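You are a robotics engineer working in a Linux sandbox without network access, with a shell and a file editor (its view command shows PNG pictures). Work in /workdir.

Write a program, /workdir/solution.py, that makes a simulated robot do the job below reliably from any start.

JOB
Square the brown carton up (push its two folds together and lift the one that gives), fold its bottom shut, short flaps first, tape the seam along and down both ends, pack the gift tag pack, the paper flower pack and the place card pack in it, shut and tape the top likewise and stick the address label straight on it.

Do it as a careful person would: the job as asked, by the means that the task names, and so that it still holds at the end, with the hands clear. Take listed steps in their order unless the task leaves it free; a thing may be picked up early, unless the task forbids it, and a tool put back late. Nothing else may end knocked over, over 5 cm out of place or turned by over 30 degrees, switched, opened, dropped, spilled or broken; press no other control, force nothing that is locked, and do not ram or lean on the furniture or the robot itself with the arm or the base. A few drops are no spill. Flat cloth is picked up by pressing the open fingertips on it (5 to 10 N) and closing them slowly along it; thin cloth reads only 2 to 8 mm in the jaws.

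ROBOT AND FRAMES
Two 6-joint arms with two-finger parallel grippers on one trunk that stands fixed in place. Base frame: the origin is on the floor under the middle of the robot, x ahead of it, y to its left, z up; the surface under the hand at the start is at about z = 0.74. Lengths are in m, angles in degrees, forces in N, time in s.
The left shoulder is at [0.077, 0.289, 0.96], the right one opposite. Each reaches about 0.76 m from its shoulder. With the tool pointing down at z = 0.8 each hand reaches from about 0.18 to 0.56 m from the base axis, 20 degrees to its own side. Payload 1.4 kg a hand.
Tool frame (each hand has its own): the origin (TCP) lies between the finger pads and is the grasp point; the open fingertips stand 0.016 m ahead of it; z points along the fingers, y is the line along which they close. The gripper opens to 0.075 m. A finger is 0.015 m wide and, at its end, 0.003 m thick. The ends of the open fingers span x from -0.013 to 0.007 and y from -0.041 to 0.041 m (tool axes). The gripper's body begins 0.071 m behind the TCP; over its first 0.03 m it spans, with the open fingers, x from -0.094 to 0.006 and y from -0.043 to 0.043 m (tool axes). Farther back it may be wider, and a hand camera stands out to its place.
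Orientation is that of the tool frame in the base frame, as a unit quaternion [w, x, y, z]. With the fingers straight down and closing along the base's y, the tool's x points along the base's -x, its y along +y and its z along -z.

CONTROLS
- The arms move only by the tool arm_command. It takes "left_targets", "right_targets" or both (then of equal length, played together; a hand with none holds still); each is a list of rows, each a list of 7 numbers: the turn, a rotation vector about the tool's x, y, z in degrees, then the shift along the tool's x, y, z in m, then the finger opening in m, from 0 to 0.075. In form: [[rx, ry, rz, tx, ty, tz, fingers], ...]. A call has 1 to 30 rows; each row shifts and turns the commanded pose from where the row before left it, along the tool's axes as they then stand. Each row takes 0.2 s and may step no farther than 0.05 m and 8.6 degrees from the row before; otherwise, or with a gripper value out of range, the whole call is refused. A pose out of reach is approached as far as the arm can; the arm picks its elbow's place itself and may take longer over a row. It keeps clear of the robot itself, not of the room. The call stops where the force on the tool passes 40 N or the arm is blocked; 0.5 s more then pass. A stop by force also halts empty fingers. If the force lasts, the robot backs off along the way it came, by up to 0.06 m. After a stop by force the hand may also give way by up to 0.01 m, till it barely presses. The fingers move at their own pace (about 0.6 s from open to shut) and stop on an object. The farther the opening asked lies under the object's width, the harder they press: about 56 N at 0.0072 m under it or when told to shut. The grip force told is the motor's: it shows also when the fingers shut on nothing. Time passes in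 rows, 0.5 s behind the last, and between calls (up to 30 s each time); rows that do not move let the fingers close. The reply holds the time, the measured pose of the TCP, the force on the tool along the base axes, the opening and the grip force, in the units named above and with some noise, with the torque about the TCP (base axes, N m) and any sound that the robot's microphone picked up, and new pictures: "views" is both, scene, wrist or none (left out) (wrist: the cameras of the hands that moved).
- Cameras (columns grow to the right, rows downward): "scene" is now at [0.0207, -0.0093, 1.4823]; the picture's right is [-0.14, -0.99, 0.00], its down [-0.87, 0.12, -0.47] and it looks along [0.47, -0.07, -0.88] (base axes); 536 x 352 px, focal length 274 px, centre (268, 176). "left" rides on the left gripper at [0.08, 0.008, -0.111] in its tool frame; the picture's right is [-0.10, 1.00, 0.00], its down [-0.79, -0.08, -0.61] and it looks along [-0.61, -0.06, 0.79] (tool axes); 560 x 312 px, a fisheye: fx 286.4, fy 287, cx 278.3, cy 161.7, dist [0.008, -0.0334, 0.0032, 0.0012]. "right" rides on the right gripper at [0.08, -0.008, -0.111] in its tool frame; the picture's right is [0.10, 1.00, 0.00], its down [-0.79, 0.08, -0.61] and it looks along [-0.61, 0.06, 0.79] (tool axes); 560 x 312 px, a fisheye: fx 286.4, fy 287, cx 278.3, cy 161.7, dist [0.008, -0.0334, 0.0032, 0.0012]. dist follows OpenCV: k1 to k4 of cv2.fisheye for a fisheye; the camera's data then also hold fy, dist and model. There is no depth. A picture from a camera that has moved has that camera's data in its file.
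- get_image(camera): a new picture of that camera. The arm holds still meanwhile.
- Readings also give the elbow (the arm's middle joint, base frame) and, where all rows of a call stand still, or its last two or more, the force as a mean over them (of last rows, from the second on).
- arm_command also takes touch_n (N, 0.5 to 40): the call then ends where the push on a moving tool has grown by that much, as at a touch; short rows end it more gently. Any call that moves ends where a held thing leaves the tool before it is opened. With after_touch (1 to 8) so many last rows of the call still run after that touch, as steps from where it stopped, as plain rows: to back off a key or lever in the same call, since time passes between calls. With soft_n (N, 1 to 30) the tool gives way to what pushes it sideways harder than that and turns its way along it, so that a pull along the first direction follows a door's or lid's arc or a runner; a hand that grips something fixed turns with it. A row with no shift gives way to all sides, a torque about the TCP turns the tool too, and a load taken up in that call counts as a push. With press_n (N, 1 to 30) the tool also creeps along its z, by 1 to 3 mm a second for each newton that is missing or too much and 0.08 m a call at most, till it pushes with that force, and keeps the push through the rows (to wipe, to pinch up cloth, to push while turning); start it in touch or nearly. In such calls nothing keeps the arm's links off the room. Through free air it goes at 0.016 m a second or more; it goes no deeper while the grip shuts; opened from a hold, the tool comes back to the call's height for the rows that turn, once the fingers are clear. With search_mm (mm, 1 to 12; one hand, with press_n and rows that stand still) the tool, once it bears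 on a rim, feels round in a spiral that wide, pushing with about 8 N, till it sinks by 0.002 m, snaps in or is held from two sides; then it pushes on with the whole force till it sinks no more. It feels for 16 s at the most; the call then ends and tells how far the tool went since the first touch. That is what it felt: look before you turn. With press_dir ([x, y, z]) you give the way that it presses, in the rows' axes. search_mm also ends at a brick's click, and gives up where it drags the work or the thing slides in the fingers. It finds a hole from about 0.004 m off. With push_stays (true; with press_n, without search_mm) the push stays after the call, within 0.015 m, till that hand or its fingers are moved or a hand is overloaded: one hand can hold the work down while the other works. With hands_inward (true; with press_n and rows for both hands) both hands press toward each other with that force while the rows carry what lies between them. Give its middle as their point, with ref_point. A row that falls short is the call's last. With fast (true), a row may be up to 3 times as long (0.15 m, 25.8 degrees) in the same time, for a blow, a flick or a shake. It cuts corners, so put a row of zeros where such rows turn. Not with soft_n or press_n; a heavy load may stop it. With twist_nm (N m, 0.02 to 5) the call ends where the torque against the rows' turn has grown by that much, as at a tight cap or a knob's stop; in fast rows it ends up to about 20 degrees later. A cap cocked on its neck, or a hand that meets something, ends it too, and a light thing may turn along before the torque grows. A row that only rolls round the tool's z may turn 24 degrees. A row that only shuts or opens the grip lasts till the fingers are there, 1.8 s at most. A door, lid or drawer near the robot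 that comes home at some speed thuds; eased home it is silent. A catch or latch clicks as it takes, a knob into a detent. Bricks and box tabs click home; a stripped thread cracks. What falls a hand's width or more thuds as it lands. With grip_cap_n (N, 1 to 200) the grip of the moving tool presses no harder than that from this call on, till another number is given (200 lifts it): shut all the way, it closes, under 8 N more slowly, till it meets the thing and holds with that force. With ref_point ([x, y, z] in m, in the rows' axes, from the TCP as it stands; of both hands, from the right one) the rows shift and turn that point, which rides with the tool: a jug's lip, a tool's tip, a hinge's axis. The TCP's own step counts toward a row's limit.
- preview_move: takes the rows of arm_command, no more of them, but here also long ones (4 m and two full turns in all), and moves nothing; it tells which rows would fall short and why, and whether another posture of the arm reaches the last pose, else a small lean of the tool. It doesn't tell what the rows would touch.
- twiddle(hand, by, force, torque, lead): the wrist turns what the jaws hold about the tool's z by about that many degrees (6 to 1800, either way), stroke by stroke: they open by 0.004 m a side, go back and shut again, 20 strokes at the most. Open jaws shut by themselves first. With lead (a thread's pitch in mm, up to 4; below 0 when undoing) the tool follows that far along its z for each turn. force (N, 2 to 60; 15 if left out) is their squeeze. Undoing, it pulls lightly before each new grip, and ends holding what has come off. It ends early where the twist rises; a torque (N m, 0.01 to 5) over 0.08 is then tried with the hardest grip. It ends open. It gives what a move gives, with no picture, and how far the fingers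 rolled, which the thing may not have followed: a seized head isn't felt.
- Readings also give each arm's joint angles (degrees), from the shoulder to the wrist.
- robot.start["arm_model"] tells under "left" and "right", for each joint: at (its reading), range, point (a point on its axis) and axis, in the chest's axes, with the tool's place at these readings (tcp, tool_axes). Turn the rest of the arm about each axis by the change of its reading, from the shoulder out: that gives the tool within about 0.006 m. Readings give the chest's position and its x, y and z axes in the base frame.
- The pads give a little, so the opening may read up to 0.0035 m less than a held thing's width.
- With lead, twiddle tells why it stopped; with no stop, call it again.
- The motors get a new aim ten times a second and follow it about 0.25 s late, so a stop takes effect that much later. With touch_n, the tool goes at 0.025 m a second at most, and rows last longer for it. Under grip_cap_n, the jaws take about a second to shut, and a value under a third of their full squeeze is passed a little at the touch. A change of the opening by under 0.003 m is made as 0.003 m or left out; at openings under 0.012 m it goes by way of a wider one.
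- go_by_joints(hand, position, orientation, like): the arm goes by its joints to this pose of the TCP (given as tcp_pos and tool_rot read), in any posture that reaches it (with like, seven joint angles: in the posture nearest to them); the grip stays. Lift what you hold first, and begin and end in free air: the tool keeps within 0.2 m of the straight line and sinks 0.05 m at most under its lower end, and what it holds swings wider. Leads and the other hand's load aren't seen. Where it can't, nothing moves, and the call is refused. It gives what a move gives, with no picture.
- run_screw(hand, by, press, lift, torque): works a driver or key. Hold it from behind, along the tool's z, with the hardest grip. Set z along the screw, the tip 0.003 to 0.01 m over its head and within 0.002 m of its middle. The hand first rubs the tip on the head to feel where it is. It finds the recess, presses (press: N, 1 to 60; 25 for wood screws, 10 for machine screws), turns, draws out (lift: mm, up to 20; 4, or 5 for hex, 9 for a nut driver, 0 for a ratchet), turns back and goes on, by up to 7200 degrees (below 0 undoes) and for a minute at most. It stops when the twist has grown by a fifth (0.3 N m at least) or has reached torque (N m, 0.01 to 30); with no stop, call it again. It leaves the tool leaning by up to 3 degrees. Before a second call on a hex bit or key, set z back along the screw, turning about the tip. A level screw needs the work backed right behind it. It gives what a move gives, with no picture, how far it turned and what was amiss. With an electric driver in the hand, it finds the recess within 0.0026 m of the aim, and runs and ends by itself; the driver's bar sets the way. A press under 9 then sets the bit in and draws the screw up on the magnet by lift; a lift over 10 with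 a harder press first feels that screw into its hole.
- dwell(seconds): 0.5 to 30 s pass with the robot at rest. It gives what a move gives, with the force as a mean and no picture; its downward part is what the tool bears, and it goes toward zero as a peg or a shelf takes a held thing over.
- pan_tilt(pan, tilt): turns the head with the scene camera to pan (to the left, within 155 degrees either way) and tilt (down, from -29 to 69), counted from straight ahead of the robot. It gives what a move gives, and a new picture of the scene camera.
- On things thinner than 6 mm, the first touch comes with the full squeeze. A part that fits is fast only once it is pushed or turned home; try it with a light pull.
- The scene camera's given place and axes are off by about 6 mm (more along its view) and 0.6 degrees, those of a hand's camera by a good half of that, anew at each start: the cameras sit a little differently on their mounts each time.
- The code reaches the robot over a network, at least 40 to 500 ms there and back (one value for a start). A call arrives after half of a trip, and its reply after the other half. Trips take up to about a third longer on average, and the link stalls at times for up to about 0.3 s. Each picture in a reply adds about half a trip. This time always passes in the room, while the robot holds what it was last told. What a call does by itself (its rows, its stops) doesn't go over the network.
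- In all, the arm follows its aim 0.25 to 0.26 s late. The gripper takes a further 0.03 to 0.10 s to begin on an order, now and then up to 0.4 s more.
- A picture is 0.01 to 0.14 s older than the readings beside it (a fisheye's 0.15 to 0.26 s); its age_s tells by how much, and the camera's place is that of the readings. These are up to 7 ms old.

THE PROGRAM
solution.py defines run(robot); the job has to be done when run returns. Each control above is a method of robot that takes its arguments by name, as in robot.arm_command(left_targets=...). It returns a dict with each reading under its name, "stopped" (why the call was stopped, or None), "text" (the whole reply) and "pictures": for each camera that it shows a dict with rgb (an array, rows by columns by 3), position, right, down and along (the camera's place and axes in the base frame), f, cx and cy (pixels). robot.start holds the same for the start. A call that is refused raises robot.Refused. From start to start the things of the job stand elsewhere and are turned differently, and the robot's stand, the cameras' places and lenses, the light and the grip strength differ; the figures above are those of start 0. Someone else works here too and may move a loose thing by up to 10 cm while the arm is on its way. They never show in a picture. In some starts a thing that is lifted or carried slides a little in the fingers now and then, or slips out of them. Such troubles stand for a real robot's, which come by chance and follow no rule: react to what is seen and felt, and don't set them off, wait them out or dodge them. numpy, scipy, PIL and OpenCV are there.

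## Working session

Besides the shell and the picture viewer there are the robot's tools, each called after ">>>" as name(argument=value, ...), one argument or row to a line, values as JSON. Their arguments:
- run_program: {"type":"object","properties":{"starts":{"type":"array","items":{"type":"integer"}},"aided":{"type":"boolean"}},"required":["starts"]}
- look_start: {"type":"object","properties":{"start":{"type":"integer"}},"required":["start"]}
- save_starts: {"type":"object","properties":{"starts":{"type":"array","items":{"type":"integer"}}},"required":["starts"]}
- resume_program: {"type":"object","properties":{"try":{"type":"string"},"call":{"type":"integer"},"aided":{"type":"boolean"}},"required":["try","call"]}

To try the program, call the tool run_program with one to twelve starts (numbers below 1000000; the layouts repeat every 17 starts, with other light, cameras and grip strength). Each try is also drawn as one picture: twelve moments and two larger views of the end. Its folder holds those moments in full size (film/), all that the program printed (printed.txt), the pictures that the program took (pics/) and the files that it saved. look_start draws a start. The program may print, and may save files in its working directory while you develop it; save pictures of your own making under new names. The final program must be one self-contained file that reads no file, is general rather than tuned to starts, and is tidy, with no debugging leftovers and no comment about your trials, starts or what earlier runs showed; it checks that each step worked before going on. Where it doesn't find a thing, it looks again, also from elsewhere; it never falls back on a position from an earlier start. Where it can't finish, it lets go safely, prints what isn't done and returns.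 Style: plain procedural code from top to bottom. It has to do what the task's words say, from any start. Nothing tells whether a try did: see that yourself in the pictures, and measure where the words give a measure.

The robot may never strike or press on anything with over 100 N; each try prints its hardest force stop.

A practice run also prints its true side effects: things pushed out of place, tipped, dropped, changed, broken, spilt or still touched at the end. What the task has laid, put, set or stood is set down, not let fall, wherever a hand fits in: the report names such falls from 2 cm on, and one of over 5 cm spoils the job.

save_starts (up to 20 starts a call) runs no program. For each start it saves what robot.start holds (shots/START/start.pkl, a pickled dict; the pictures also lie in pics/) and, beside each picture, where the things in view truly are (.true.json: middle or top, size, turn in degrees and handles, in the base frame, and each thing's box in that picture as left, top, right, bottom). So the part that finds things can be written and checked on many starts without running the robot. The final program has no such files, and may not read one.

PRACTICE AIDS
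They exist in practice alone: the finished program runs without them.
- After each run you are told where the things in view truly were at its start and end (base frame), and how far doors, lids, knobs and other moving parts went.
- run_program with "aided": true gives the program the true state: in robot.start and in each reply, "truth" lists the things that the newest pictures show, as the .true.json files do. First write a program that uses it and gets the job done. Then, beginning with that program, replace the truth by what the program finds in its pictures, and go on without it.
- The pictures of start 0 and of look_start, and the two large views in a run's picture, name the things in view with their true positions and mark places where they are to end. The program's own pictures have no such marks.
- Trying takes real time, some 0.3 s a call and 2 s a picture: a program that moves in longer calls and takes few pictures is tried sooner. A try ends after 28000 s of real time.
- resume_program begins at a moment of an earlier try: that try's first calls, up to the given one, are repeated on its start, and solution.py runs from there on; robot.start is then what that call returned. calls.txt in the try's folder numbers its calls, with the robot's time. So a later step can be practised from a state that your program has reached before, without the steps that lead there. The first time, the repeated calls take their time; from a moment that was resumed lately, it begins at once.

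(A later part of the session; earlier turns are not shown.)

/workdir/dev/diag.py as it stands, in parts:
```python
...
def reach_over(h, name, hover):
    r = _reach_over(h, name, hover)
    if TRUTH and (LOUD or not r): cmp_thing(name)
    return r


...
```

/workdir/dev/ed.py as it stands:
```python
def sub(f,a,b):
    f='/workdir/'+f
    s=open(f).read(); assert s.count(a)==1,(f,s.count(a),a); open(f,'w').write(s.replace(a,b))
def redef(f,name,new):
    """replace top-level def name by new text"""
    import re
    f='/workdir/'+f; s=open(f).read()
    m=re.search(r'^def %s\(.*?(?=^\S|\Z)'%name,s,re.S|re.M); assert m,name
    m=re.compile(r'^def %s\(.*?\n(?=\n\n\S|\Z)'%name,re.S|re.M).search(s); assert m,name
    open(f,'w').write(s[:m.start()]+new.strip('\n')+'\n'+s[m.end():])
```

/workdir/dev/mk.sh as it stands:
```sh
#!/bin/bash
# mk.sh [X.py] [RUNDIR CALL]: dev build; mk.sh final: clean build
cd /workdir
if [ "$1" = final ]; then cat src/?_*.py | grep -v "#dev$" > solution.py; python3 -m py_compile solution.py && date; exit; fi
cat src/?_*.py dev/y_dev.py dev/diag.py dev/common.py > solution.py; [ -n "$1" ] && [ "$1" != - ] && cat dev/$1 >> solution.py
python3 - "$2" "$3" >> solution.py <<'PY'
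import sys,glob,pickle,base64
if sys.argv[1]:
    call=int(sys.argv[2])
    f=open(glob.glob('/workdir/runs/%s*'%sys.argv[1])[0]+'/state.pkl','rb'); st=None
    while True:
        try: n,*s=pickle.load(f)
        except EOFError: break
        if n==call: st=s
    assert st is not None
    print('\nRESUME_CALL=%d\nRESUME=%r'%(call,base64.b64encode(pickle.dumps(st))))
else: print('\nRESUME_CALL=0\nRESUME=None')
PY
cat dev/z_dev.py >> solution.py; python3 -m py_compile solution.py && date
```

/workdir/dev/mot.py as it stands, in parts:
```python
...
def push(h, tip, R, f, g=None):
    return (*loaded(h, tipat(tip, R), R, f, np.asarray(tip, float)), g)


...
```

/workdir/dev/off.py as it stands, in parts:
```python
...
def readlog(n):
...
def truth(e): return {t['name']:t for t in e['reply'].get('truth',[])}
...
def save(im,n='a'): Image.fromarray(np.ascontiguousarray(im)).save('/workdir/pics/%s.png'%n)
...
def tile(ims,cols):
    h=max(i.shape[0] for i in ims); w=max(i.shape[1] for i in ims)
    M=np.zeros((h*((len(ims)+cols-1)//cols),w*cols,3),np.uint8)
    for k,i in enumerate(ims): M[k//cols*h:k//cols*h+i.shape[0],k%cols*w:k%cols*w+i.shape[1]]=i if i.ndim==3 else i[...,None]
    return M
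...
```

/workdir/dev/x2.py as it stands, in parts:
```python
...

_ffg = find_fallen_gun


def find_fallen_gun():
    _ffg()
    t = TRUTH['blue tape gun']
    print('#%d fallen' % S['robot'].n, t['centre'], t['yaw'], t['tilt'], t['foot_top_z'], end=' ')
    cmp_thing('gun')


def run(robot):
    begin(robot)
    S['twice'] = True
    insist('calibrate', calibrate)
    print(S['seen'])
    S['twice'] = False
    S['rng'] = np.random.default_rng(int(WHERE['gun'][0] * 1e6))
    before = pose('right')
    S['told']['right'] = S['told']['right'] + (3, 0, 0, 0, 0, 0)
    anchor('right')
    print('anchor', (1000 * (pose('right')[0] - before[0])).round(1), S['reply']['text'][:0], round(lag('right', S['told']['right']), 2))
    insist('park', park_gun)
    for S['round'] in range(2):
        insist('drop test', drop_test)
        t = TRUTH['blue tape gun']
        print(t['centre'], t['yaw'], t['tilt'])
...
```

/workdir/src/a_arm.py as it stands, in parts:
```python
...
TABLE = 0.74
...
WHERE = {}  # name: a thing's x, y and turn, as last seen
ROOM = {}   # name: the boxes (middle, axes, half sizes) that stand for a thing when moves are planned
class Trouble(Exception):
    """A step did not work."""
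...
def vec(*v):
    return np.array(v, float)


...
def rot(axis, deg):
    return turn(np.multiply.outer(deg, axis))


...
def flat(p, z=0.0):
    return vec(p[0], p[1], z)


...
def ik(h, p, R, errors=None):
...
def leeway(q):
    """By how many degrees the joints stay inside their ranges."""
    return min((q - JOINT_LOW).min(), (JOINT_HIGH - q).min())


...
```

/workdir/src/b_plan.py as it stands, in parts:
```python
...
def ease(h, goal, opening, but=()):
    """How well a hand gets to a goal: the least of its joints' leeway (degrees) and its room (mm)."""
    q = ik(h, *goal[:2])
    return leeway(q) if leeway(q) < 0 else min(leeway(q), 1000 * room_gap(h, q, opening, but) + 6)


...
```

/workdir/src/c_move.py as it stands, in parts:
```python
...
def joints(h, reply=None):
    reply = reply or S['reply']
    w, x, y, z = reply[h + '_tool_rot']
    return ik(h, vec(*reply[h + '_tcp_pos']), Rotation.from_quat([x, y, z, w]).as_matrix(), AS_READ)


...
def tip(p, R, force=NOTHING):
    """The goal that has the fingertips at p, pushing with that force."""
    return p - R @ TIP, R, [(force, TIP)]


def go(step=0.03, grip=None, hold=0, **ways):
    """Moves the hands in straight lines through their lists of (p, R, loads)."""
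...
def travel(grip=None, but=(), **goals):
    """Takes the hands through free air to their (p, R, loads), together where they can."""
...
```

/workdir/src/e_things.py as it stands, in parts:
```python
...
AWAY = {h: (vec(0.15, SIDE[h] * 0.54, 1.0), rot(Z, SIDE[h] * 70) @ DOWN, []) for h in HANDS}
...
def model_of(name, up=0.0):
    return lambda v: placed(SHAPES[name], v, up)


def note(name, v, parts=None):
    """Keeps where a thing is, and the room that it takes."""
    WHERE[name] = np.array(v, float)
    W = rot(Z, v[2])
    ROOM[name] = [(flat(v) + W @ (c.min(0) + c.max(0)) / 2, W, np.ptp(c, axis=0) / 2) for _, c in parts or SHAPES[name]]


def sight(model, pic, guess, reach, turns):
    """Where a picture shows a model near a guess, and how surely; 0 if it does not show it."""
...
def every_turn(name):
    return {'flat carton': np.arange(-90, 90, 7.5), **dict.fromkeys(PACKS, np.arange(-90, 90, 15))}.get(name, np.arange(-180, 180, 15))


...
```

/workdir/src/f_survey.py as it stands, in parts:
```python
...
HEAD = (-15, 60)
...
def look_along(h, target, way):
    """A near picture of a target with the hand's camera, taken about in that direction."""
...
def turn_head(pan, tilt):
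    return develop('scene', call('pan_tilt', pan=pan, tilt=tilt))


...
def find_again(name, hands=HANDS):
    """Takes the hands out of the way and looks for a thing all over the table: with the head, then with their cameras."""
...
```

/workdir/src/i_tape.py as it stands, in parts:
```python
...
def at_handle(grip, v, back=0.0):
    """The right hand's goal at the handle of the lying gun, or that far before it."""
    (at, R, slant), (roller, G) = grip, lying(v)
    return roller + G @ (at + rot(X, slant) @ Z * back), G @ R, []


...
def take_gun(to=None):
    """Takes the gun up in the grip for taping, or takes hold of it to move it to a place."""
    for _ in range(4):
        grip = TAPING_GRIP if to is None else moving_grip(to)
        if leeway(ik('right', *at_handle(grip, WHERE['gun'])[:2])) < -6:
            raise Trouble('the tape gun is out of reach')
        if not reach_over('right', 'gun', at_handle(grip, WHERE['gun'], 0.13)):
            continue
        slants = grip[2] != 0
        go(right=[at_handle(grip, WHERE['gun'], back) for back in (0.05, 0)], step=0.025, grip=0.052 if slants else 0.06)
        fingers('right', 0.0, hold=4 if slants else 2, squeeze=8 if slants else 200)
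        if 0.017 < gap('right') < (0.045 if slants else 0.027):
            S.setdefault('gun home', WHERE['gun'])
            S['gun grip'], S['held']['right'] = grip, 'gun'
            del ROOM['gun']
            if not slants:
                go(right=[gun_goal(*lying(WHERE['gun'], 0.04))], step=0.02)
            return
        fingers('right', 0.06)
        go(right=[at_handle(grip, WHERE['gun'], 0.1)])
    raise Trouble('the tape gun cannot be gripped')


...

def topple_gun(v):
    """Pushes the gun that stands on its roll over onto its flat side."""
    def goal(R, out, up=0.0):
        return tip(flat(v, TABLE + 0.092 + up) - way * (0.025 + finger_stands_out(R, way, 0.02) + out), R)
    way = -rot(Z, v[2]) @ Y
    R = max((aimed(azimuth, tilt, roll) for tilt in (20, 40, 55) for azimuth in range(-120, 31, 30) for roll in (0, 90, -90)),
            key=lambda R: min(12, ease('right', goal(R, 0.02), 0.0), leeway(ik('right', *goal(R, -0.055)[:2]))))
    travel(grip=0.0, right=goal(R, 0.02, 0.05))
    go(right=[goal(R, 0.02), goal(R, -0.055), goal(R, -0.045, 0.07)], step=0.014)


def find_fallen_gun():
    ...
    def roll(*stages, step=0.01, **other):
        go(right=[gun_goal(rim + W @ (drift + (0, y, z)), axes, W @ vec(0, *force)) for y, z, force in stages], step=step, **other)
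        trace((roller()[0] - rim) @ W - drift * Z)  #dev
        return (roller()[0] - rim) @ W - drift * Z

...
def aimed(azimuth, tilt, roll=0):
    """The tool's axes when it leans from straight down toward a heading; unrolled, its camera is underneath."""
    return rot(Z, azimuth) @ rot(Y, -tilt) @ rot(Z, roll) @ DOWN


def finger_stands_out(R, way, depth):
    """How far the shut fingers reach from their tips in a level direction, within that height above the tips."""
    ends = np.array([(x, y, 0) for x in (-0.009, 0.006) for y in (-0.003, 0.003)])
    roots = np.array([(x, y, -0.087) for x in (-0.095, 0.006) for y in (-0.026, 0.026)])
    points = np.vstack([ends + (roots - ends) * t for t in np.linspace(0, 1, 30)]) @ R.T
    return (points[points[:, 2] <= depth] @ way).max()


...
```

View /workdir/pics/a.png

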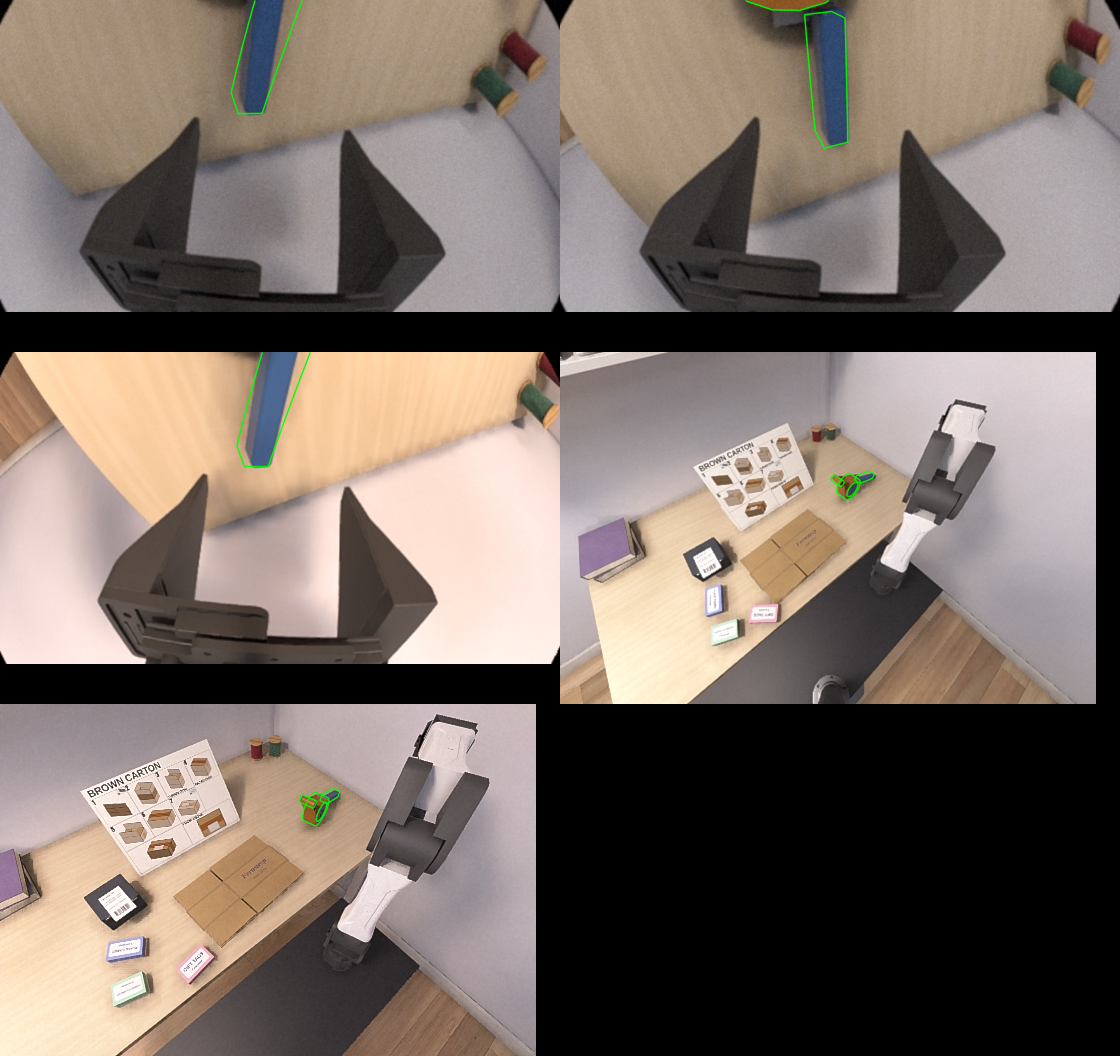

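```bash
cd /workdir && cat > /tmp/a2.py <<'E'
exec(open('/workdir/dev/off.py').read())
ims=[]
for d in sorted(glob.glob('/workdir/runs/077*')):
    run=os.path.basename(d); L=readlog(run)
    for e in L:
        t=truth(e).get('blue tape gun')
        if t and t['tilt']>45 and t['centre'][2]<0.8 and 'right' in e['pics'] and 'file' in e['pics']['right']:
            print(run,e['n'],t['centre'],t['yaw'],t['size'])
            ims.append(np.asarray(Image.open(e['pics']['right']['file']).convert('RGB')))
save(tile(ims[:6],2))
E
python3 /tmp/a2.py
```

```text
077_start40 251 [0.469, -0.695, 0.789] 96.0 [0.307, 0.125, 0.058]
077_start40 254 [0.469, -0.695, 0.789] 96.0 [0.307, 0.125, 0.058]
077_start40 257 [0.469, -0.695, 0.789] 96.0 [0.307, 0.125, 0.058]
--
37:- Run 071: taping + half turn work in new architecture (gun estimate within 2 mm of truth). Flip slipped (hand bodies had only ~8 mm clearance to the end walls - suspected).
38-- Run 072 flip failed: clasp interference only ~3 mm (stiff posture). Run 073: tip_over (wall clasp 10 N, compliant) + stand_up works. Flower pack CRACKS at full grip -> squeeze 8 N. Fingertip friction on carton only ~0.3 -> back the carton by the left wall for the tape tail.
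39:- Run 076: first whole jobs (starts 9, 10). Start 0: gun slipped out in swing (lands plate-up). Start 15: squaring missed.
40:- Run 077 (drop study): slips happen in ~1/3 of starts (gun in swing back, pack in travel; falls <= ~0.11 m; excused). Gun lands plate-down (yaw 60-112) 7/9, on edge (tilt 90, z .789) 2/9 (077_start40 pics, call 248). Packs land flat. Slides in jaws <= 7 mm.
```

View /workdir/pics/a.png

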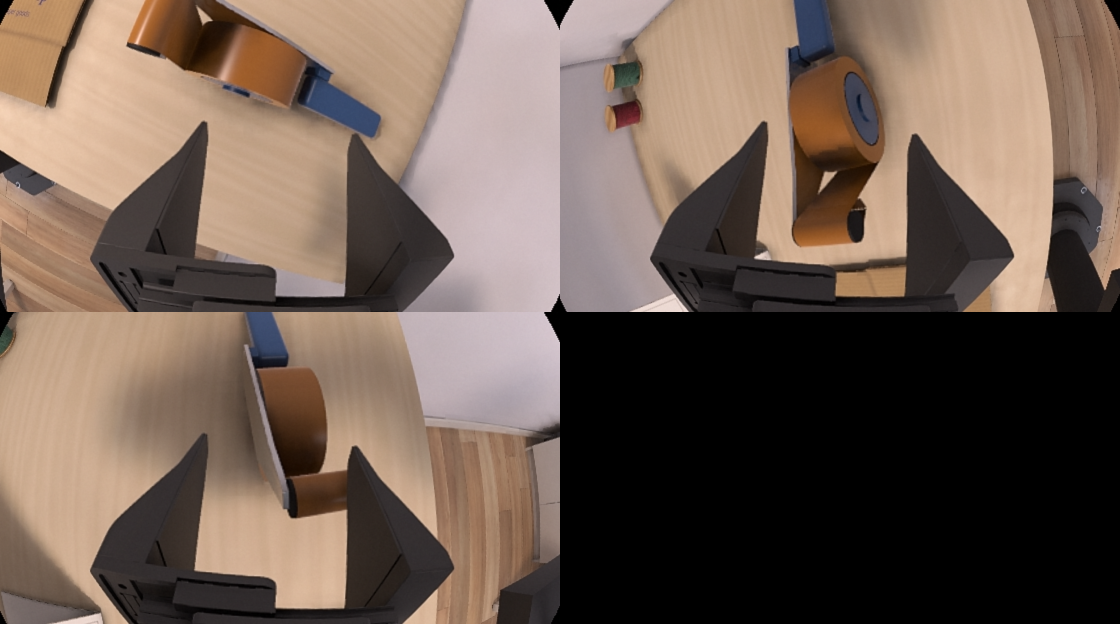

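```bash
cd /workdir && cat > /tmp/a3.py <<'E'
exec(open('/workdir/dev/off.py').read())
for run in ('078_start23','078_start40'):
    L=readlog(run)
    for e in L:
        if 18<=e['n']<=33 and e['name'] in('arm_command','get_image','dwell') and (run[-1]=='3' and 23<=e['n']<=32 or run[-1]=='0' and 23<=e['n']<=27):
            r=e['reply']; print(e['n'],e['name'][:5],'t%.1f'%r['t'],np.round(joints('left',r),2),np.round(r['left_joint angles'],1), len(e['kw'].get('left_targets',[])))
E
python3 /tmp/a3.py
```

```text
23 arm_c t32.2 [29.3  68.65 31.02 64.49 38.94 41.51] [29.3 68.3  0.  31.8 63.9 38.9 41.6] 5
24 arm_c t33.0 [29.24 68.45 32.28 64.22 38.89 41.46] [29.2 68.7  0.  31.8 64.5 38.9 41.5] 1
25 get_i t33.0 [29.24 68.45 32.28 64.22 38.89 41.46] [29.2 68.7  0.  31.8 64.5 38.9 41.5] 0
26 dwell t34.8 [29.23 68.75 31.44 64.53 38.87 41.56] [29.2 68.8  0.  31.5 64.5 38.9 41.5] 0
27 get_i t34.8 [29.23 68.75 31.44 64.53 38.87 41.56] [29.2 68.8  0.  31.5 64.5 38.9 41.5] 0
28 arm_c t36.8 [ 33.36  32.52 112.64 -12.22  47.09 101.47] [ 33.4  32.5   0.  112.7 -12.4  47.1 101.6] 6
29 arm_c t37.6 [ 33.37  32.47 112.59 -12.14  47.14 101.35] [ 33.4  32.5   0.  112.6 -12.3  47.1 101.5] 1
30 get_i t37.6 [ 33.37  32.47 112.59 -12.14  47.14 101.35] [ 33.4  32.5   0.  112.6 -12.3  47.1 101.5] 0
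31 dwell t39.4 [ 33.39  32.5  112.91 -12.2   47.11 101.48] [ 33.4  32.5   0.  113.  -12.3  47.1 101.5] 0
32 get_i t39.4 [ 33.39  32.5  112.91 -12.2   47.11 101.48] [ 33.4  32.5   0.  113.  -12.3  47.1 101.5] 0
23 arm_c t32.1 [29.94 68.57 31.15 64.09 38.94 42.07] [29.9 68.4  0.  31.6 63.7 38.9 42.2] 5
24 arm_c t33.0 [29.86 68.47 31.86 63.99 38.89 42.26] [29.9 68.6  0.  31.6 64.1 38.9 42.2] 1
25 get_i t33.0 [29.86 68.47 31.86 63.99 38.89 42.26] [29.9 68.6  0.  31.6 64.1 38.9 42.2] 0
26 dwell t34.7 [29.88 68.49 31.46 64.05 38.93 42.29] [29.9 68.6  0.  31.3 64.1 38.9 42.2] 0
27 get_i t34.7 [29.88 68.49 31.46 64.05 38.93 42.29] [29.9 68.6  0.  31.3 64.1 38.9 42.2] 0
```

```bash
cd /workdir && cat dev/ed.py && cat > /tmp/e1.py <<'E'
exec(open('/workdir/dev/ed.py').read())
redef('i_tape','topple_gun','''def topple_gun(v):
    """Pushes the gun that stands on its roll over onto its flat side. The fingertips rise with the roll's face."""
    def goal(R, out, up):
        return tip(flat(v, TABLE + up) - way * (0.027 + finger_stands_out(R, way, 0.02) + out), R)
    way = -rot(Z, v[2]) @ Y
    R = max((aimed(azimuth, tilt, roll) for tilt in (55, 40, 20) for azimuth in range(-120, 31, 15) for roll in (0, 90, -90)),
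            key=lambda R: min(8, ease('right', goal(R, 0.02, 0.068), 0.0), leeway(ik('right', *goal(R, -0.06, 0.116)[:2]))) + 3 * R[:, 2] @ way)
    travel(grip=0.0, right=goal(R, 0.03, 0.13))
    go(right=[goal(R, 0.02, 0.068)], step=0.02)
    go(right=[goal(R, -0.045, 0.114), goal(R, -0.06, 0.116), goal(R, -0.03, 0.17)], step=0.01)
''')
redef('i_tape','find_fallen_gun','''def find_fallen_gun():
    """Finds the gun after it has left the fingers, and lays it flat if it stands on its roll."""
    def best(pic, guesses, reach, turns):
        found = {name: sight(model_of(name), pic, guess, reach, turns) for name, guess in guesses.items()}
        name = max(found, key=lambda name: found[name][1])
        if found[name][1]:
            ROOM.pop('gun', None)
            ROOM.pop('standing gun', None)
            note(name, found[name][0])
        return found[name][1] and name, {name: v for name, (v, _) in found.items()}
    for _ in range(4):
        travel(**AWAY)
        name, guesses = best(turn_head(-40, 56), dict.fromkeys(('gun', 'standing gun'), (0.52, -0.55, 0)), 0.3, every_turn('gun'))
        turn_head(*HEAD)
        if not name:
            return find_again('gun')
        name = best(look_along('right', ROOM[name][1][0], vec(0.4, -0.2, -0.9)), guesses, 0.08, np.arange(-30, 31, 10))[0] or name
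        if name == 'gun':
            return
        topple_gun(WHERE[name])
    raise Trouble('the tape gun does not lie flat')
''')
sub('i_tape',"""        if not reach_over('right', 'gun', at_handle(grip, WHERE['gun'], 0.13)):
            continue
        slants = grip[2] != 0
""","""        at, R, slants = grip
        if not reach_over('right', 'gun', at_handle((at + X * 0.08 * (R[0, 0] > 0), R, slants), WHERE['gun'], 0.13)):
            continue
""")
E
python3 /tmp/e1.py
```

```text
def sub(f,a,b):
    f='/workdir/'+f
    s=open(f).read(); assert s.count(a)==1,(f,s.count(a),a); open(f,'w').write(s.replace(a,b))
def redef(f,name,new):
    """replace top-level def name by new text"""
    import re
    f='/workdir/'+f; s=open(f).read()
    m=re.search(r'^def %s\(.*?(?=^\S|\Z)'%name,s,re.S|re.M); assert m,name
    m=re.compile(r'^def %s\(.*?\n(?=\n\n\S|\Z)'%name,re.S|re.M).search(s); assert m,name
    open(f,'w').write(s[:m.start()]+new.strip('\n')+'\n'+s[m.end():])
Traceback (most recent call last):
  File "/tmp/e1.py", line 2, in <module>
    redef('i_tape','topple_gun','''def topple_gun(v):
    ~~~~~^^^^^^^^^^^^^^^^^^^^^^^^^^^^^^^^^^^^^^^^^^^^
        """Pushes the gun that stands on its roll over onto its flat side. The fingertips rise with the roll's face."""
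        ^^^^^^^^^^^^^^^^^^^^^^^^^^^^^^^^^^^^^^^^^^^^^^^^^^^^^^^^^^^^^^^^^^^^^^^^^^^^^^^^^^^^^^^^^^^^^^^^^^^^^^^^^^^^^^^
    ...<7 lines>...
        go(right=[goal(R, -0.045, 0.114), goal(R, -0.06, 0.116), goal(R, -0.03, 0.17)], step=0.01)
        ^^^^^^^^^^^^^^^^^^^^^^^^^^^^^^^^^^^^^^^^^^^^^^^^^^^^^^^^^^^^^^^^^^^^^^^^^^^^^^^^^^^^^^^^^^
    ''')
    ^^^^
  File "<string>", line 7, in redef
FileNotFoundError: [Errno 2] No such file or directory: '/workdir/i_tape'
```

```bash
cd /workdir && sed -i "s/'i_tape'/'src\/i_tape.py'/" /tmp/e1.py && python3 /tmp/e1.py && cat > /tmp/e2.py <<'E'
exec(open('/workdir/dev/ed.py').read())
redef('src/i_tape.py','find_fallen_gun','''def sight_gun(pic, guesses, reach, turns):
    """Notes the gun as lying or as standing, whichever fits a picture better. Gives that name, if any, and both places."""
    found = {name: sight(model_of(name), pic, guess, reach, turns) for name, guess in guesses.items()}
    name = max(found, key=lambda name: found[name][1])
    if found[name][1]:
        for other in found:
            ROOM.pop(other, None)
        note(name, found[name][0])
    return found[name][1] and name, {name: v for name, (v, _) in found.items()}


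def find_fallen_gun():
    """Finds the gun after it has left the fingers, and lays it flat if it stands on its roll."""
    for _ in range(4):
        travel(**AWAY)
        name, guesses = sight_gun(turn_head(-40, 56), dict.fromkeys(('gun', 'standing gun'), (0.52, -0.55, 0)), 0.3, every_turn('gun'))
        turn_head(*HEAD)
        if not name:
            find_again('gun')
            name, guesses = 'gun', dict.fromkeys(guesses, WHERE['gun'])
        name = sight_gun(look_along('right', ROOM[name][1][0], vec(0.4, -0.2, -0.9)), guesses, 0.12, np.arange(-30, 31, 10))[0] or name
        if name == 'gun':
            return
        topple_gun(WHERE[name])
    raise Trouble('the tape gun does not lie flat')
''')
E
python3 /tmp/e2.py && dev/mk.sh -
```

```text
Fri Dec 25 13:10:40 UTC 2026
```

>>> run_program(
  starts=[0,3,6,15],
  aided=true,
)

```text
start 0: the program ran to its end; ended at 707 s after 374 calls; force stops 0; side effects: none; picture: runs/079_start0/film.png
truly, at the start (base frame, m): brown carton middle [0.417, -0.15, 0.742], turned -90.0 degrees; gift tag pack middle [0.37, 0.026, 0.752], turned 28.0 degrees; brown carton inside top [0.377, -0.15, 0.818], turned -90.0 degrees; paper flower pack middle [0.328, 0.137, 0.757], turned -158.0 degrees; place card pack middle [0.443, 0.137, 0.755], turned -147.0 degrees; address label middle [0.544, 0.1, 0.815], turned -90.0 degrees; brown carton front bottom flap middle [0.333, -0.15, 0.742], turned to 0.0 degrees (shut 90.0, open 0.0); brown carton left bottom flap middle [0.337, -0.115, 0.748], turned to 0.0 degrees (shut 90.0, open 0.0); brown carton back bottom flap middle [0.333, -0.3, 0.751], turned to 0.0 degrees (shut 90.0, open 0.0); brown carton left wall middle [0.417, -0.115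, 0.748], turned to 2.0 degrees (shut 90.0, open 0.0); brown carton back wall middle [0.417, -0.3, 0.751], turned to 178.0 degrees (shut 90.0, open 0.0); brown carton front top flap middle [0.501, -0.15, 0.742], turned to 0.0 degrees (shut 90.0, open 0.0); brown carton left top flap middle [0.497, -0.115, 0.748], turned to 0.0 degrees (shut 90.0, open 0.0); brown carton back top flap middle [0.501, -0.3, 0.751], turned to 0.0 degrees (shut 90.0, open 0.0); label feeder middle [0.577, 0.1, 0.777], turned -90.0 degrees; blue tape gun middle [0.457, -0.515, 0.769], turned 0.0 degrees
truly, at the end (base frame, m): brown carton middle [0.343, -0.211, 0.787], turned 90.0 degrees; gift tag pack middle [0.37, 0.026, 0.752], turned 28.0 degrees; paper flower pack middle [0.328, 0.137, 0.757], turned -158.0 degrees; place card pack middle [0.443, 0.137, 0.755], turned -147.0 degrees; address label middle [0.544, 0.1, 0.815], turned -90.0 degrees; brown carton left top flap middle [0.42, -0.334, 0.865], turned to -21.9 degrees (shut 90.0, open 0.0); blue tape gun middle [0.412, -0.56, 0.769], turned 35.0 degrees; brown carton front top flap middle [0.337, -0.21, 0.871], turned to -8.8 degrees (shut 90.0, open 0.0); brown carton left wall middle [0.42, -0.319, 0.787], turned to 87.4 degrees (shut 90.0, open 0.0)
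truly, parts that move: brown carton front bottom flap turns from 90 (shut) to 0 (open) degrees: 0 at the start, -25.2 to 90.4 on the way, 90.2 at the end; brown carton left bottom flap turns from 90 (shut) to 0 (open) degrees: 0 at the start, 0 to 153.6 on the way, 89.9 at the end; brown carton back bottom flap turns from 90 (shut) to 0 (open) degrees: 0 at the start, -28.7 to 90.3 on the way, 90.1 at the end; brown carton left wall turns from 90 (shut) to 0 (open) degrees: 2 at the start, 2 to 134.2 on the way, 87.4 at the end; brown carton back wall turns from 90 (shut) to 0 (open) degrees: 178 at the start, 45.8 to 178 on the way, 92.6 at the end; brown carton front top flap turns from 90 (shut) to 0 (open) degrees: 0 at the start, -22.6 to 2.7 on the way, -8.8 at the end; brown carton left top flap turns from 90 (shut) to 0 (open) degrees: 0 at the start, -45.2 to 0 on the way, -21.9 at the end; brown carton back top flap turns from 90 (shut) to 0 (open) degrees: 0 at the start, -27.8 to 14.3 on the way, -9.7 at the end
now the measured one
   at #130 t258 [('tape_right_half', 1523), ('lay_strip', 1471), ('swing_gun', 1325)]
tape [69 70 75] tape [-100   31   35] tape [69 70 75] tape [50 50 54] #197 t385 taping one hal ['thud']  [-2 -3] 1 sh-3 [ 43 -17   6]
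#224 t419 turning the ca   [-3  0] -0 sh-3 [ 43 -18   5]
Trouble in taping the other half of the bottom: stopped in row 20 (right hand): the held thing left the tool; the commanded pose is now the measured one
   at #234 t441 [('tape_right_half', 1523), ('lay_strip', 1471), ('swing_gun', 1325)]
tape [69 71 77] tape [25 27 28] tape [69 71 77] tape [25 27 28] #298 t560 taping the oth   [-3  1] 0 sh-3 [ 44 -17   8]
#318 t594 tipping the ca   [-1  1] -0 sh-3 [ 42 -17  -1]
#331 t618 standing it on   [ 0 -3] -0 sh-3 [ 42 -21   0]
#347 t645 spreading the    [ 0 -2] 0 sh-3 [ 42 -21   0]
  #348 ['look_from:750', 'reach_over:892'] right hand out of reach, approached as far as the arm can: row 14 (row 14: the arm would meet the other arm; short by 0.016 m and 2.0 degrees) | the l
Trouble in packing the gift tag pack: a move is out of reach
   at #348 t652 [('pack', 1743), ('take_pack', 1669), ('reach_over', 1961), ('reach_over', 892)]
  #358 ['look_from:750', 'reach_over:892'] right hand out of reach, approached as far as the arm can: row 13 (row 13: the arm would meet the other arm; short by 0.041 m and 6.0 degrees)
Trouble in packing the gift tag pack: a move is out of reach
   at #358 t674 [('pack', 1743), ('take_pack', 1669), ('reach_over', 1961), ('reach_over', 892)]
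  #366 ['look_from:750', 'reach_over:892'] right hand out of reach, approached as far as the arm can: row 12 (row 12: the arm would meet the other arm; short by 0.036 m and 4.0 degrees)
Trouble in packing the gift tag pack: a move is out of reach
   at #366 t687 [('pack', 1743), ('take_pack', 1669), ('reach_over', 1961), ('reach_over', 892)]
  #370 ['watch:977', 'watch:1955'] left hand out of reach, approached as far as the arm can: row 11 (row 11: the arm would meet the other arm; short by 0.032 m and 5.0 degrees)
Trouble in packing the gift tag pack: a move is out of reach
   at #370 t698 [('watch', 1955), ('watch', 977), ('travel', 393)]
#374 t707 taking the han  
Not done: packing the gift tag pack; packing the paper flower pack; packing the place card pack; looking the packed carton over; folding the top shut; taping one half of the top; turning the carton round for the top; taping the other half of the top; sticking the label on; putting the tape gun back.

start 3: the program ran to its end; ended at 662 s after 288 calls; force stops 0; side effects: none; picture: runs/079_start3/film.png
truly, at the start (base frame, m): brown carton middle [0.323, -0.203, 0.742], turned -59.0 degrees; gift tag pack middle [0.259, 0.058, 0.752], turned -83.0 degrees; brown carton inside top [0.289, -0.223, 0.818], turned -59.0 degrees; paper flower pack middle [0.283, 0.206, 0.757], turned 104.0 degrees; place card pack middle [0.387, 0.127, 0.755], turned -81.0 degrees; address label middle [0.498, 0.131, 0.815], turned -94.0 degrees; brown carton left wall middle [0.305, -0.173, 0.748], turned to 2.0 degrees (shut 90.0, open 0.0); brown carton left bottom flap middle [0.236, -0.213, 0.748], turned to 0.0 degrees (shut 90.0, open 0.0); brown carton front bottom flap middle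 [0.251, -0.246, 0.742], turned to 0.0 degrees (shut 90.0, open 0.0); brown carton left top flap middle [0.374, -0.132, 0.748], turned to 0.0 degrees (shut 90.0, open 0.0); brown carton back wall middle [0.399, -0.332, 0.751], turned to 178.0 degrees (shut 90.0, open 0.0); brown carton front top flap middle [0.395, -0.16, 0.742], turned to 0.0 degrees (shut 90.0, open 0.0); brown carton back bottom flap middle [0.327, -0.375, 0.751], turned to 0.0 degrees (shut 90.0, open 0.0); brown carton back top flap middle [0.471, -0.289, 0.751], turned to 0.0 degrees (shut 90.0, open 0.0); label feeder middle [0.531, 0.129, 0.777], turned -94.0 degrees; blue tape gun middle [0.49, -0.538, 0.769], turned 11.0 degrees
truly, at the end (base frame, m): brown carton middle [0.34, -0.214, 0.787], turned 90.0 degrees; gift tag pack middle [0.259, 0.058, 0.752], turned -83.0 degrees; paper flower pack middle [0.283, 0.206, 0.757], turned 104.0 degrees; place card pack middle [0.387, 0.127, 0.755], turned -81.0 degrees; address label middle [0.498, 0.131, 0.815], turned -94.0 degrees; brown carton left top flap middle [0.418, -0.337, 0.864], turned to -22.8 degrees (shut 90.0, open 0.0); blue tape gun middle [0.415, -0.603, 0.769], turned 31.0 degrees; brown carton front top flap middle [0.334, -0.214, 0.871], turned to -8.0 degrees (shut 90.0, open 0.0); brown carton left wall middle [0.417, -0.323, 0.787], turned to 87.4 degrees (shut 90.0, open 0.0); brown carton left bottom flap middle [0.415, -0.285, 0.746], turned to 89.9 degrees (shut 90.0, open 0.0)
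truly, parts that move: brown carton left wall turns from 90 (shut) to 0 (open) degrees: 2 at the start, 2 to 135 on the way, 87.4 at the end; brown carton left bottom flap turns from 90 (shut) to 0 (open) degrees: 0 at the start, 0 to 151.7 on the way, 89.9 at the end; brown carton front bottom flap turns from 90 (shut) to 0 (open) degrees: 0 at the start, -24.4 to 90.3 on the way, 90.2 at the end; brown carton left top flap turns from 90 (shut) to 0 (open) degrees: 0 at the start, -46.1 to 0.1 on the way, -22.8 at the end; brown carton back wall turns from 90 (shut) to 0 (open) degrees: 178 at the start, 45 to 178 on the way, 92.6 at the end; brown carton front top flap turns from 90 (shut) to 0 (open) degrees: 0 at the start, -21 to 2.5 on the way, -8 at the end; brown carton back bottom flap turns from 90 (shut) to 0 (open) degrees: 0 at the start, -30.3 to 90.4 on the way, 90.1 at the end; brown carton back top flap turns from 90 (shut) to 0 (open) degrees: 0 at the start, -29.9 to 17.3 on the way, -13.3 at the end
#41 t78 finding the th  
#41 t78 finding the pa  
#53 t104 laying the tap  
#73 t146 easing the cre   [ 2 -5] -0 sh-82 [ 40 -27  10]
#87 t188 squaring the c   [ 1 -1] 0 sh2 [ 39 -22   9]
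  #95 ['fingers:361', 'stand_up:1192'] right hand out of reach, approached as far as the arm can: row 1 (row 1: the arm can't take that pose from this posture; short by 0.0 m and 3.0 degree
#101 t219 standing it bo   [ 3 -1] -0 sh0 [ 42 -17   0]
depth 0.052 height 0.002 #129 t290 folding the bo   [1 3] 0 sh-3 [ 42 -16   2]
tape [59 66 82] tape [34 36 41] tape [59 66 82] tape [34 36 41] #159 t358 taping one hal   [-1 -3] -0 sh-3 [ 43 -16   6]
#186 t402 turning the ca   [-1  1] 0 sh-3 [ 43 -17   3]
tape [68 69 74] tape [20 33 36] tape [68 69 74] tape [20 33 36] #216 t472 taping the oth   [-1  1] -0 sh-3 [ 44 -17   7]
#227 t498 tipping the ca   [1 4] -0 sh-3 [ 40 -20   6]
#240 t528 standing it on   [2 0] -0 sh-3 [ 42 -21   0]
#256 t560 spreading the    [3 2] -1 sh-3 [ 42 -21  -1]
  #257 ['look_from:750', 'reach_over:892'] right hand out of reach, approached as far as the arm can: row 24 (row 24: joint 6 at its end (1 is at the shoulder); short by 0.023 m and 6.0 degrees
Trouble in packing the gift tag pack: a move is out of reach
   at #257 t574 [('pack', 1743), ('take_pack', 1669), ('reach_over', 1961), ('reach_over', 892)]
Trouble in packing the gift tag pack: row 11 steps farther than a row can; nothing moved
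   at #265 t600 [('pack', 1743), ('take_pack', 1669), ('reach_over', 1961), ('reach_over', 892)]
Trouble in packing the gift tag pack: row 11 steps farther than a row can; nothing moved
   at #273 t626 [('pack', 1743), ('take_pack', 1669), ('reach_over', 1961), ('reach_over', 892)]
Trouble in packing the gift tag pack: row 16 steps farther than a row can; nothing moved
   at #281 t651 [('pack', 1743), ('take_pack', 1669), ('reach_over', 1961), ('reach_over', 892)]
#285 t662 taking the han  
Not done: packing the gift tag pack; packing the paper flower pack; packing the place card pack; looking the packed carton over; folding the top shut; taping one half of the top; turning the carton round for the top; taping the other half of the top; sticking the label on; putting the tape gun back.

start 6: the program ran to its end; ended at 544 s after 276 calls; force stops 0; side effects: none; picture: runs/079_start6/film.png
truly, at the start (base frame, m): brown carton middle [0.433, -0.206, 0.742], turned -85.0 degrees; gift tag pack middle [0.306, -0.029, 0.752], turned -80.0 degrees; brown carton inside top [0.394, -0.209, 0.818], turned -85.0 degrees; paper flower pack middle [0.355, 0.135, 0.757], turned 76.0 degrees; place card pack middle [0.464, 0.098, 0.755], turned 61.0 degrees; address label middle [0.577, 0.051, 0.815], turned -83.0 degrees; brown carton front bottom flap middle [0.35, -0.214, 0.742], turned to 0.0 degrees (shut 90.0, open 0.0); brown carton left bottom flap middle [0.35, -0.178, 0.748], turned to 0.0 degrees (shut 90.0, open 0.0); brown carton back bottom flap middle [0.364, -0.363, 0.751], turned to 0.0 degrees (shut 90.0, open 0.0); brown carton left wall middle [0.43, -0.171, 0.748], turned to 2.0 degrees (shut 90.0, open 0.0); brown carton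 back wall middle [0.447, -0.355, 0.751], turned to 178.0 degrees (shut 90.0, open 0.0); brown carton left top flap middle [0.51, -0.163, 0.748], turned to 0.0 degrees (shut 90.0, open 0.0); brown carton front top flap middle [0.517, -0.198, 0.742], turned to 0.0 degrees (shut 90.0, open 0.0); brown carton back top flap middle [0.531, -0.347, 0.751], turned to 0.0 degrees (shut 90.0, open 0.0); blue tape gun middle [0.504, -0.569, 0.769], turned 4.0 degrees
truly, at the end (base frame, m): brown carton middle [0.35, -0.204, 0.742], turned 87.0 degrees; gift tag pack middle [0.305, -0.029, 0.752], turned -81.0 degrees; paper flower pack middle [0.355, 0.135, 0.757], turned 76.0 degrees; place card pack middle [0.464, 0.098, 0.755], turned 61.0 degrees; address label middle [0.577, 0.051, 0.815], turned -83.0 degrees; brown carton left top flap middle [0.264, -0.308, 0.819], turned to -0.0 degrees (shut 90.0, open 0.0); brown carton left wall middle [0.344, -0.312, 0.819], turned to 87.4 degrees (shut 90.0, open 0.0); blue tape gun middle [0.413, -0.615, 0.769], turned 31.0 degrees; brown carton back top flap middle [0.267, -0.193, 0.892], turned to 4.2 degrees (shut 90.0, open 0.0); brown carton back wall middle [0.351, -0.197, 0.895], turned to 92.6 degrees (shut 90.0, open 0.0); brown carton back bottom flap middle [0.396, -0.2, 0.857], turned to 90.0 degrees (shut 90.0, open 0.0); brown carton front top flap middle [0.267, -0.199, 0.743], turned to 1.3 degrees (shut 90.0, open 0.0)
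truly, parts that move: brown carton front bottom flap turns from 90 (shut) to 0 (open) degrees: 0 at the start, -23.5 to 90.3 on the way, 90.3 at the end; brown carton left bottom flap turns from 90 (shut) to 0 (open) degrees: 0 at the start, -0.1 to 150 on the way, 90 at the end; brown carton back bottom flap turns from 90 (shut) to 0 (open) degrees: 0 at the start, -27.6 to 90.3 on the way, 90 at the end; brown carton left wall turns from 90 (shut) to 0 (open) degrees: 2 at the start, 2 to 135 on the way, 87.4 at the end; brown carton back wall turns from 90 (shut) to 0 (open) degrees: 178 at the start, 45 to 178 on the way, 92.6 at the end; brown carton left top flap turns from 90 (shut) to 0 (open) degrees: 0 at the start, 0 to 0 on the way, -0 at the end; brown carton front top flap turns from 90 (shut) to 0 (open) degrees: 0 at the start, -0.3 to 3.5 on the way, 1.3 at the end; brown carton back top flap turns from 90 (shut) to 0 (open) degrees: 0 at the start, -0.3 to 11.9 on the way, 4.2 at the end
#41 t67 finding the th  
#41 t67 finding the pa  
#53 t92 laying the tap  
#65 t118 easing the cre   [-3 -2] 2 sh-82 [ 44 -28   6]
#79 t158 squaring the c ['thud']  [-1 -3] -1 sh2 [ 44 -23   1]
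#92 t184 standing it bo   [ 3 -3] -0 sh1 [ 43 -19   0]
depth 0.052 height 0.001 #120 t248 folding the bo   [ 1 -4] 0 sh-3 [ 45 -19   4]
tape [69 70 87] tape [29 29 31] tape [69 70 87] tape [29 29 31] #150 t309 taping one hal   [ 0 -2] 1 sh-3 [ 45 -19   8]
#177 t346 turning the ca   [0 0] 0 sh-3 [ 44 -19   3]
tape [68 72 79] tape [27 28 30] tape [68 72 79] tape [27 28 30] #207 t406 taping the oth   [0 0] 0 sh-3 [ 45 -19   7]
#231 tip_over (16, 0.46) [2 2] -0 sh-3 [ 35 -20  -3]
#231 t443 tipping the ca   [2 2] -0 sh-3 [ 35 -20  -3]
  #235 ['stand_up:1183', 'insist:1891'] right hand out of reach, approached as far as the arm can: row 1 (row 1: the arm would meet the robot's body; short by 0.012 m and 0.0 degrees)
Trouble in standing it on its bottom: a move is out of reach
   at #235 t458 [('stand_up', 1183)]
  #247 ['stand_up:1183', 'insist:1891'] right hand out of reach, approached as far as the arm can: row 1 (row 1: the arm would meet the robot's body; short by 0.01 m and 0.0 degrees)
Trouble in standing it on its bottom: a move is out of reach
   at #247 t483 [('stand_up', 1183)]
  #259 ['stand_up:1183', 'insist:1891'] right hand out of reach, approached as far as the arm can: row 1 (row 1: the arm would meet the robot's body; short by 0.012 m and 0.0 degrees)
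Trouble in standing it on its bottom: a move is out of reach
   at #259 t507 [('stand_up', 1183)]
  #271 ['stand_up:1183', 'insist:1891'] right hand out of reach, approached as far as the arm can: row 1 (row 1: the arm would meet the robot's body; short by 0.013 m and 0.0 degrees)
Trouble in standing it on its bottom: a move is out of reach
   at #271 t531 [('stand_up', 1183)]
#276 t544 taking the han  
Not done: standing it on its bottom; spreading the top flaps; packing the gift tag pack; packing the paper flower pack; packing the place card pack; looking the packed carton over; folding the top shut; taping one half of the top; turning the carton round for the top; taping the other half of the top; sticking the label on; putting the tape gun back.

start 15: the program ran to its end; ended at 329 s after 216 calls; force stops 0; side effects: none; picture: runs/079_start15/film.png
truly, at the start (base frame, m): brown carton middle [0.317, -0.05, 0.742], turned -90.0 degrees; gift tag pack middle [0.215, 0.121, 0.752], turned 43.0 degrees; brown carton inside top [0.277, -0.05, 0.818], turned -90.0 degrees; paper flower pack middle [0.201, 0.261, 0.757], turned -1.0 degrees; place card pack middle [0.339, 0.147, 0.755], turned 9.0 degrees; address label middle [0.444, 0.2, 0.815], turned -90.0 degrees; brown carton left wall middle [0.317, -0.015, 0.748], turned to 2.0 degrees (shut 90.0, open 0.0); brown carton left top flap middle [0.397, -0.015, 0.748], turned to 0.0 degrees (shut 90.0, open 0.0); brown carton front top flap middle [0.401, -0.05, 0.742], turned to 0.0 degrees (shut 90.0, open 0.0); brown carton left bottom flap middle [0.237, -0.015, 0.748], turned to 0.0 degrees (shut 90.0, open 0.0); brown carton front bottom flap middle [0.233, -0.05, 0.742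], turned to 0.0 degrees (shut 90.0, open 0.0); brown carton back wall middle [0.317, -0.2, 0.751], turned to 178.0 degrees (shut 90.0, open 0.0); brown carton back top flap middle [0.401, -0.2, 0.751], turned to 0.0 degrees (shut 90.0, open 0.0); brown carton back bottom flap middle [0.233, -0.2, 0.751], turned to 0.0 degrees (shut 90.0, open 0.0); label feeder middle [0.477, 0.2, 0.777], turned -90.0 degrees; carton leaflet middle [0.677, -0.1, 0.873], turned -90.0 degrees
truly, at the end (base frame, m): brown carton middle [0.359, -0.117, 0.861], turned -91.0 degrees; gift tag pack middle [0.215, 0.121, 0.752], turned 43.0 degrees; brown carton inside top [0.436, -0.118, 0.901], turned -91.0 degrees; paper flower pack middle [0.201, 0.261, 0.757], turned -1.0 degrees; place card pack middle [0.339, 0.147, 0.755], turned 9.0 degrees; address label middle [0.444, 0.2, 0.815], turned -90.0 degrees; blue tape gun middle [0.407, -0.538, 0.769], turned 36.0 degrees; brown carton right bottom flap middle [0.429, -0.254, 0.941], turned to -1.2 degrees (shut 90.0, open 0.0); brown carton right wall middle [0.43, -0.253, 0.861], turned to 71.8 degrees (shut 90.0, open 0.0)
truly, parts that move: brown carton left wall turns from 90 (shut) to 0 (open) degrees: 2 at the start, 2 to 135 on the way, 71.8 at the end; brown carton left top flap turns from 90 (shut) to 0 (open) degrees: 0 at the start, -0.8 to 0 on the way, -0.8 at the end; brown carton front top flap turns from 90 (shut) to 0 (open) degrees: 0 at the start, 0 to 4.7 on the way, 0.1 at the end; brown carton left bottom flap turns from 90 (shut) to 0 (open) degrees: 0 at the start, 0 to 0 on the way, -0 at the end; brown carton front bottom flap turns from 90 (shut) to 0 (open) degrees: 0 at the start, -21.3 to 0.2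 on the way, -5.8 at the end; brown carton back wall turns from 90 (shut) to 0 (open) degrees: 178 at the start, 45 to 178 on the way, 108.2 at the end; brown carton back top flap turns from 90 (shut) to 0 (open) degrees: 0 at the start, 0 to 2.6 on the way, 1.5 at the end; brown carton back bottom flap turns from 90 (shut) to 0 (open) degrees: 0 at the start, -33.3 to 15.4 on the way, -15.1 at the end
#42 t71 finding the th  
#42 t71 finding the pa  
#54 t96 laying the tap  
#74 t130 easing the cre   [85  5] -1 sh-82 [ 40 -12  -1]
#88 t167 squaring the c   [3 0] -0 sh2 [41 -8 -1]
#101 stand_up (12, 0.43) [ -3 -25] -0 sh-19 [ 43 -17  -1]
#101 t194 standing it bo   [ -3 -25] -0 sh-19 [ 43 -17  -1]
has_moved True ('carton', 0.37, 0.42)
#111 approach (8, 0.48) [ -9 -24] -1 sh-19 [ 43 -17  -2]
has_moved True ('carton', 0.65, 0.73)
has_moved True ('carton', 0.65, 0.73)
has_moved True ('carton', 0.65, 0.73)
Trouble in folding the bottom shut: the carton does not stay in its place
   at #137 t245 [('fold_shut', 1286), ('fold_short_flaps', 1242), ('approach', 1018)]
has_moved True ('carton', 0.65, 0.73)
has_moved True ('carton', 0.65, 0.72)
has_moved True ('carton', 0.65, 0.73)
Trouble in folding the bottom shut: the carton does not stay in its place
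   at #162 t270 [('fold_shut', 1286), ('fold_short_flaps', 1242), ('approach', 1018)]
has_moved True ('carton', 0.65, 0.72)
has_moved True ('carton', 0.64, 0.72)
has_moved True ('carton', 0.65, 0.72)
Trouble in folding the bottom shut: the carton does not stay in its place
   at #187 t294 [('fold_shut', 1286), ('fold_short_flaps', 1242), ('approach', 1018)]
has_moved True ('carton', 0.64, 0.72)
has_moved True ('carton', 0.64, 0.72)
has_moved True ('carton', 0.64, 0.72)
Trouble in folding the bottom shut: the carton does not stay in its place
   at #212 t318 [('fold_shut', 1286), ('fold_short_flaps', 1242), ('approach', 1018)]
#216 t329 taking the han  
Not done: folding the bottom shut; taping one half of the bottom; turning the carton round for the bottom; taping the other half of the bottom; tipping the carton over; standing it on its bottom; spreading the top flaps; packing the gift tag pack; packing the paper flower pack; packing the place card pack; looking the packed carton over; folding the top shut; taping one half of the top; turning the carton round for the top; taping the other half of the top; sticking the label on; putting the tape gun back.
```

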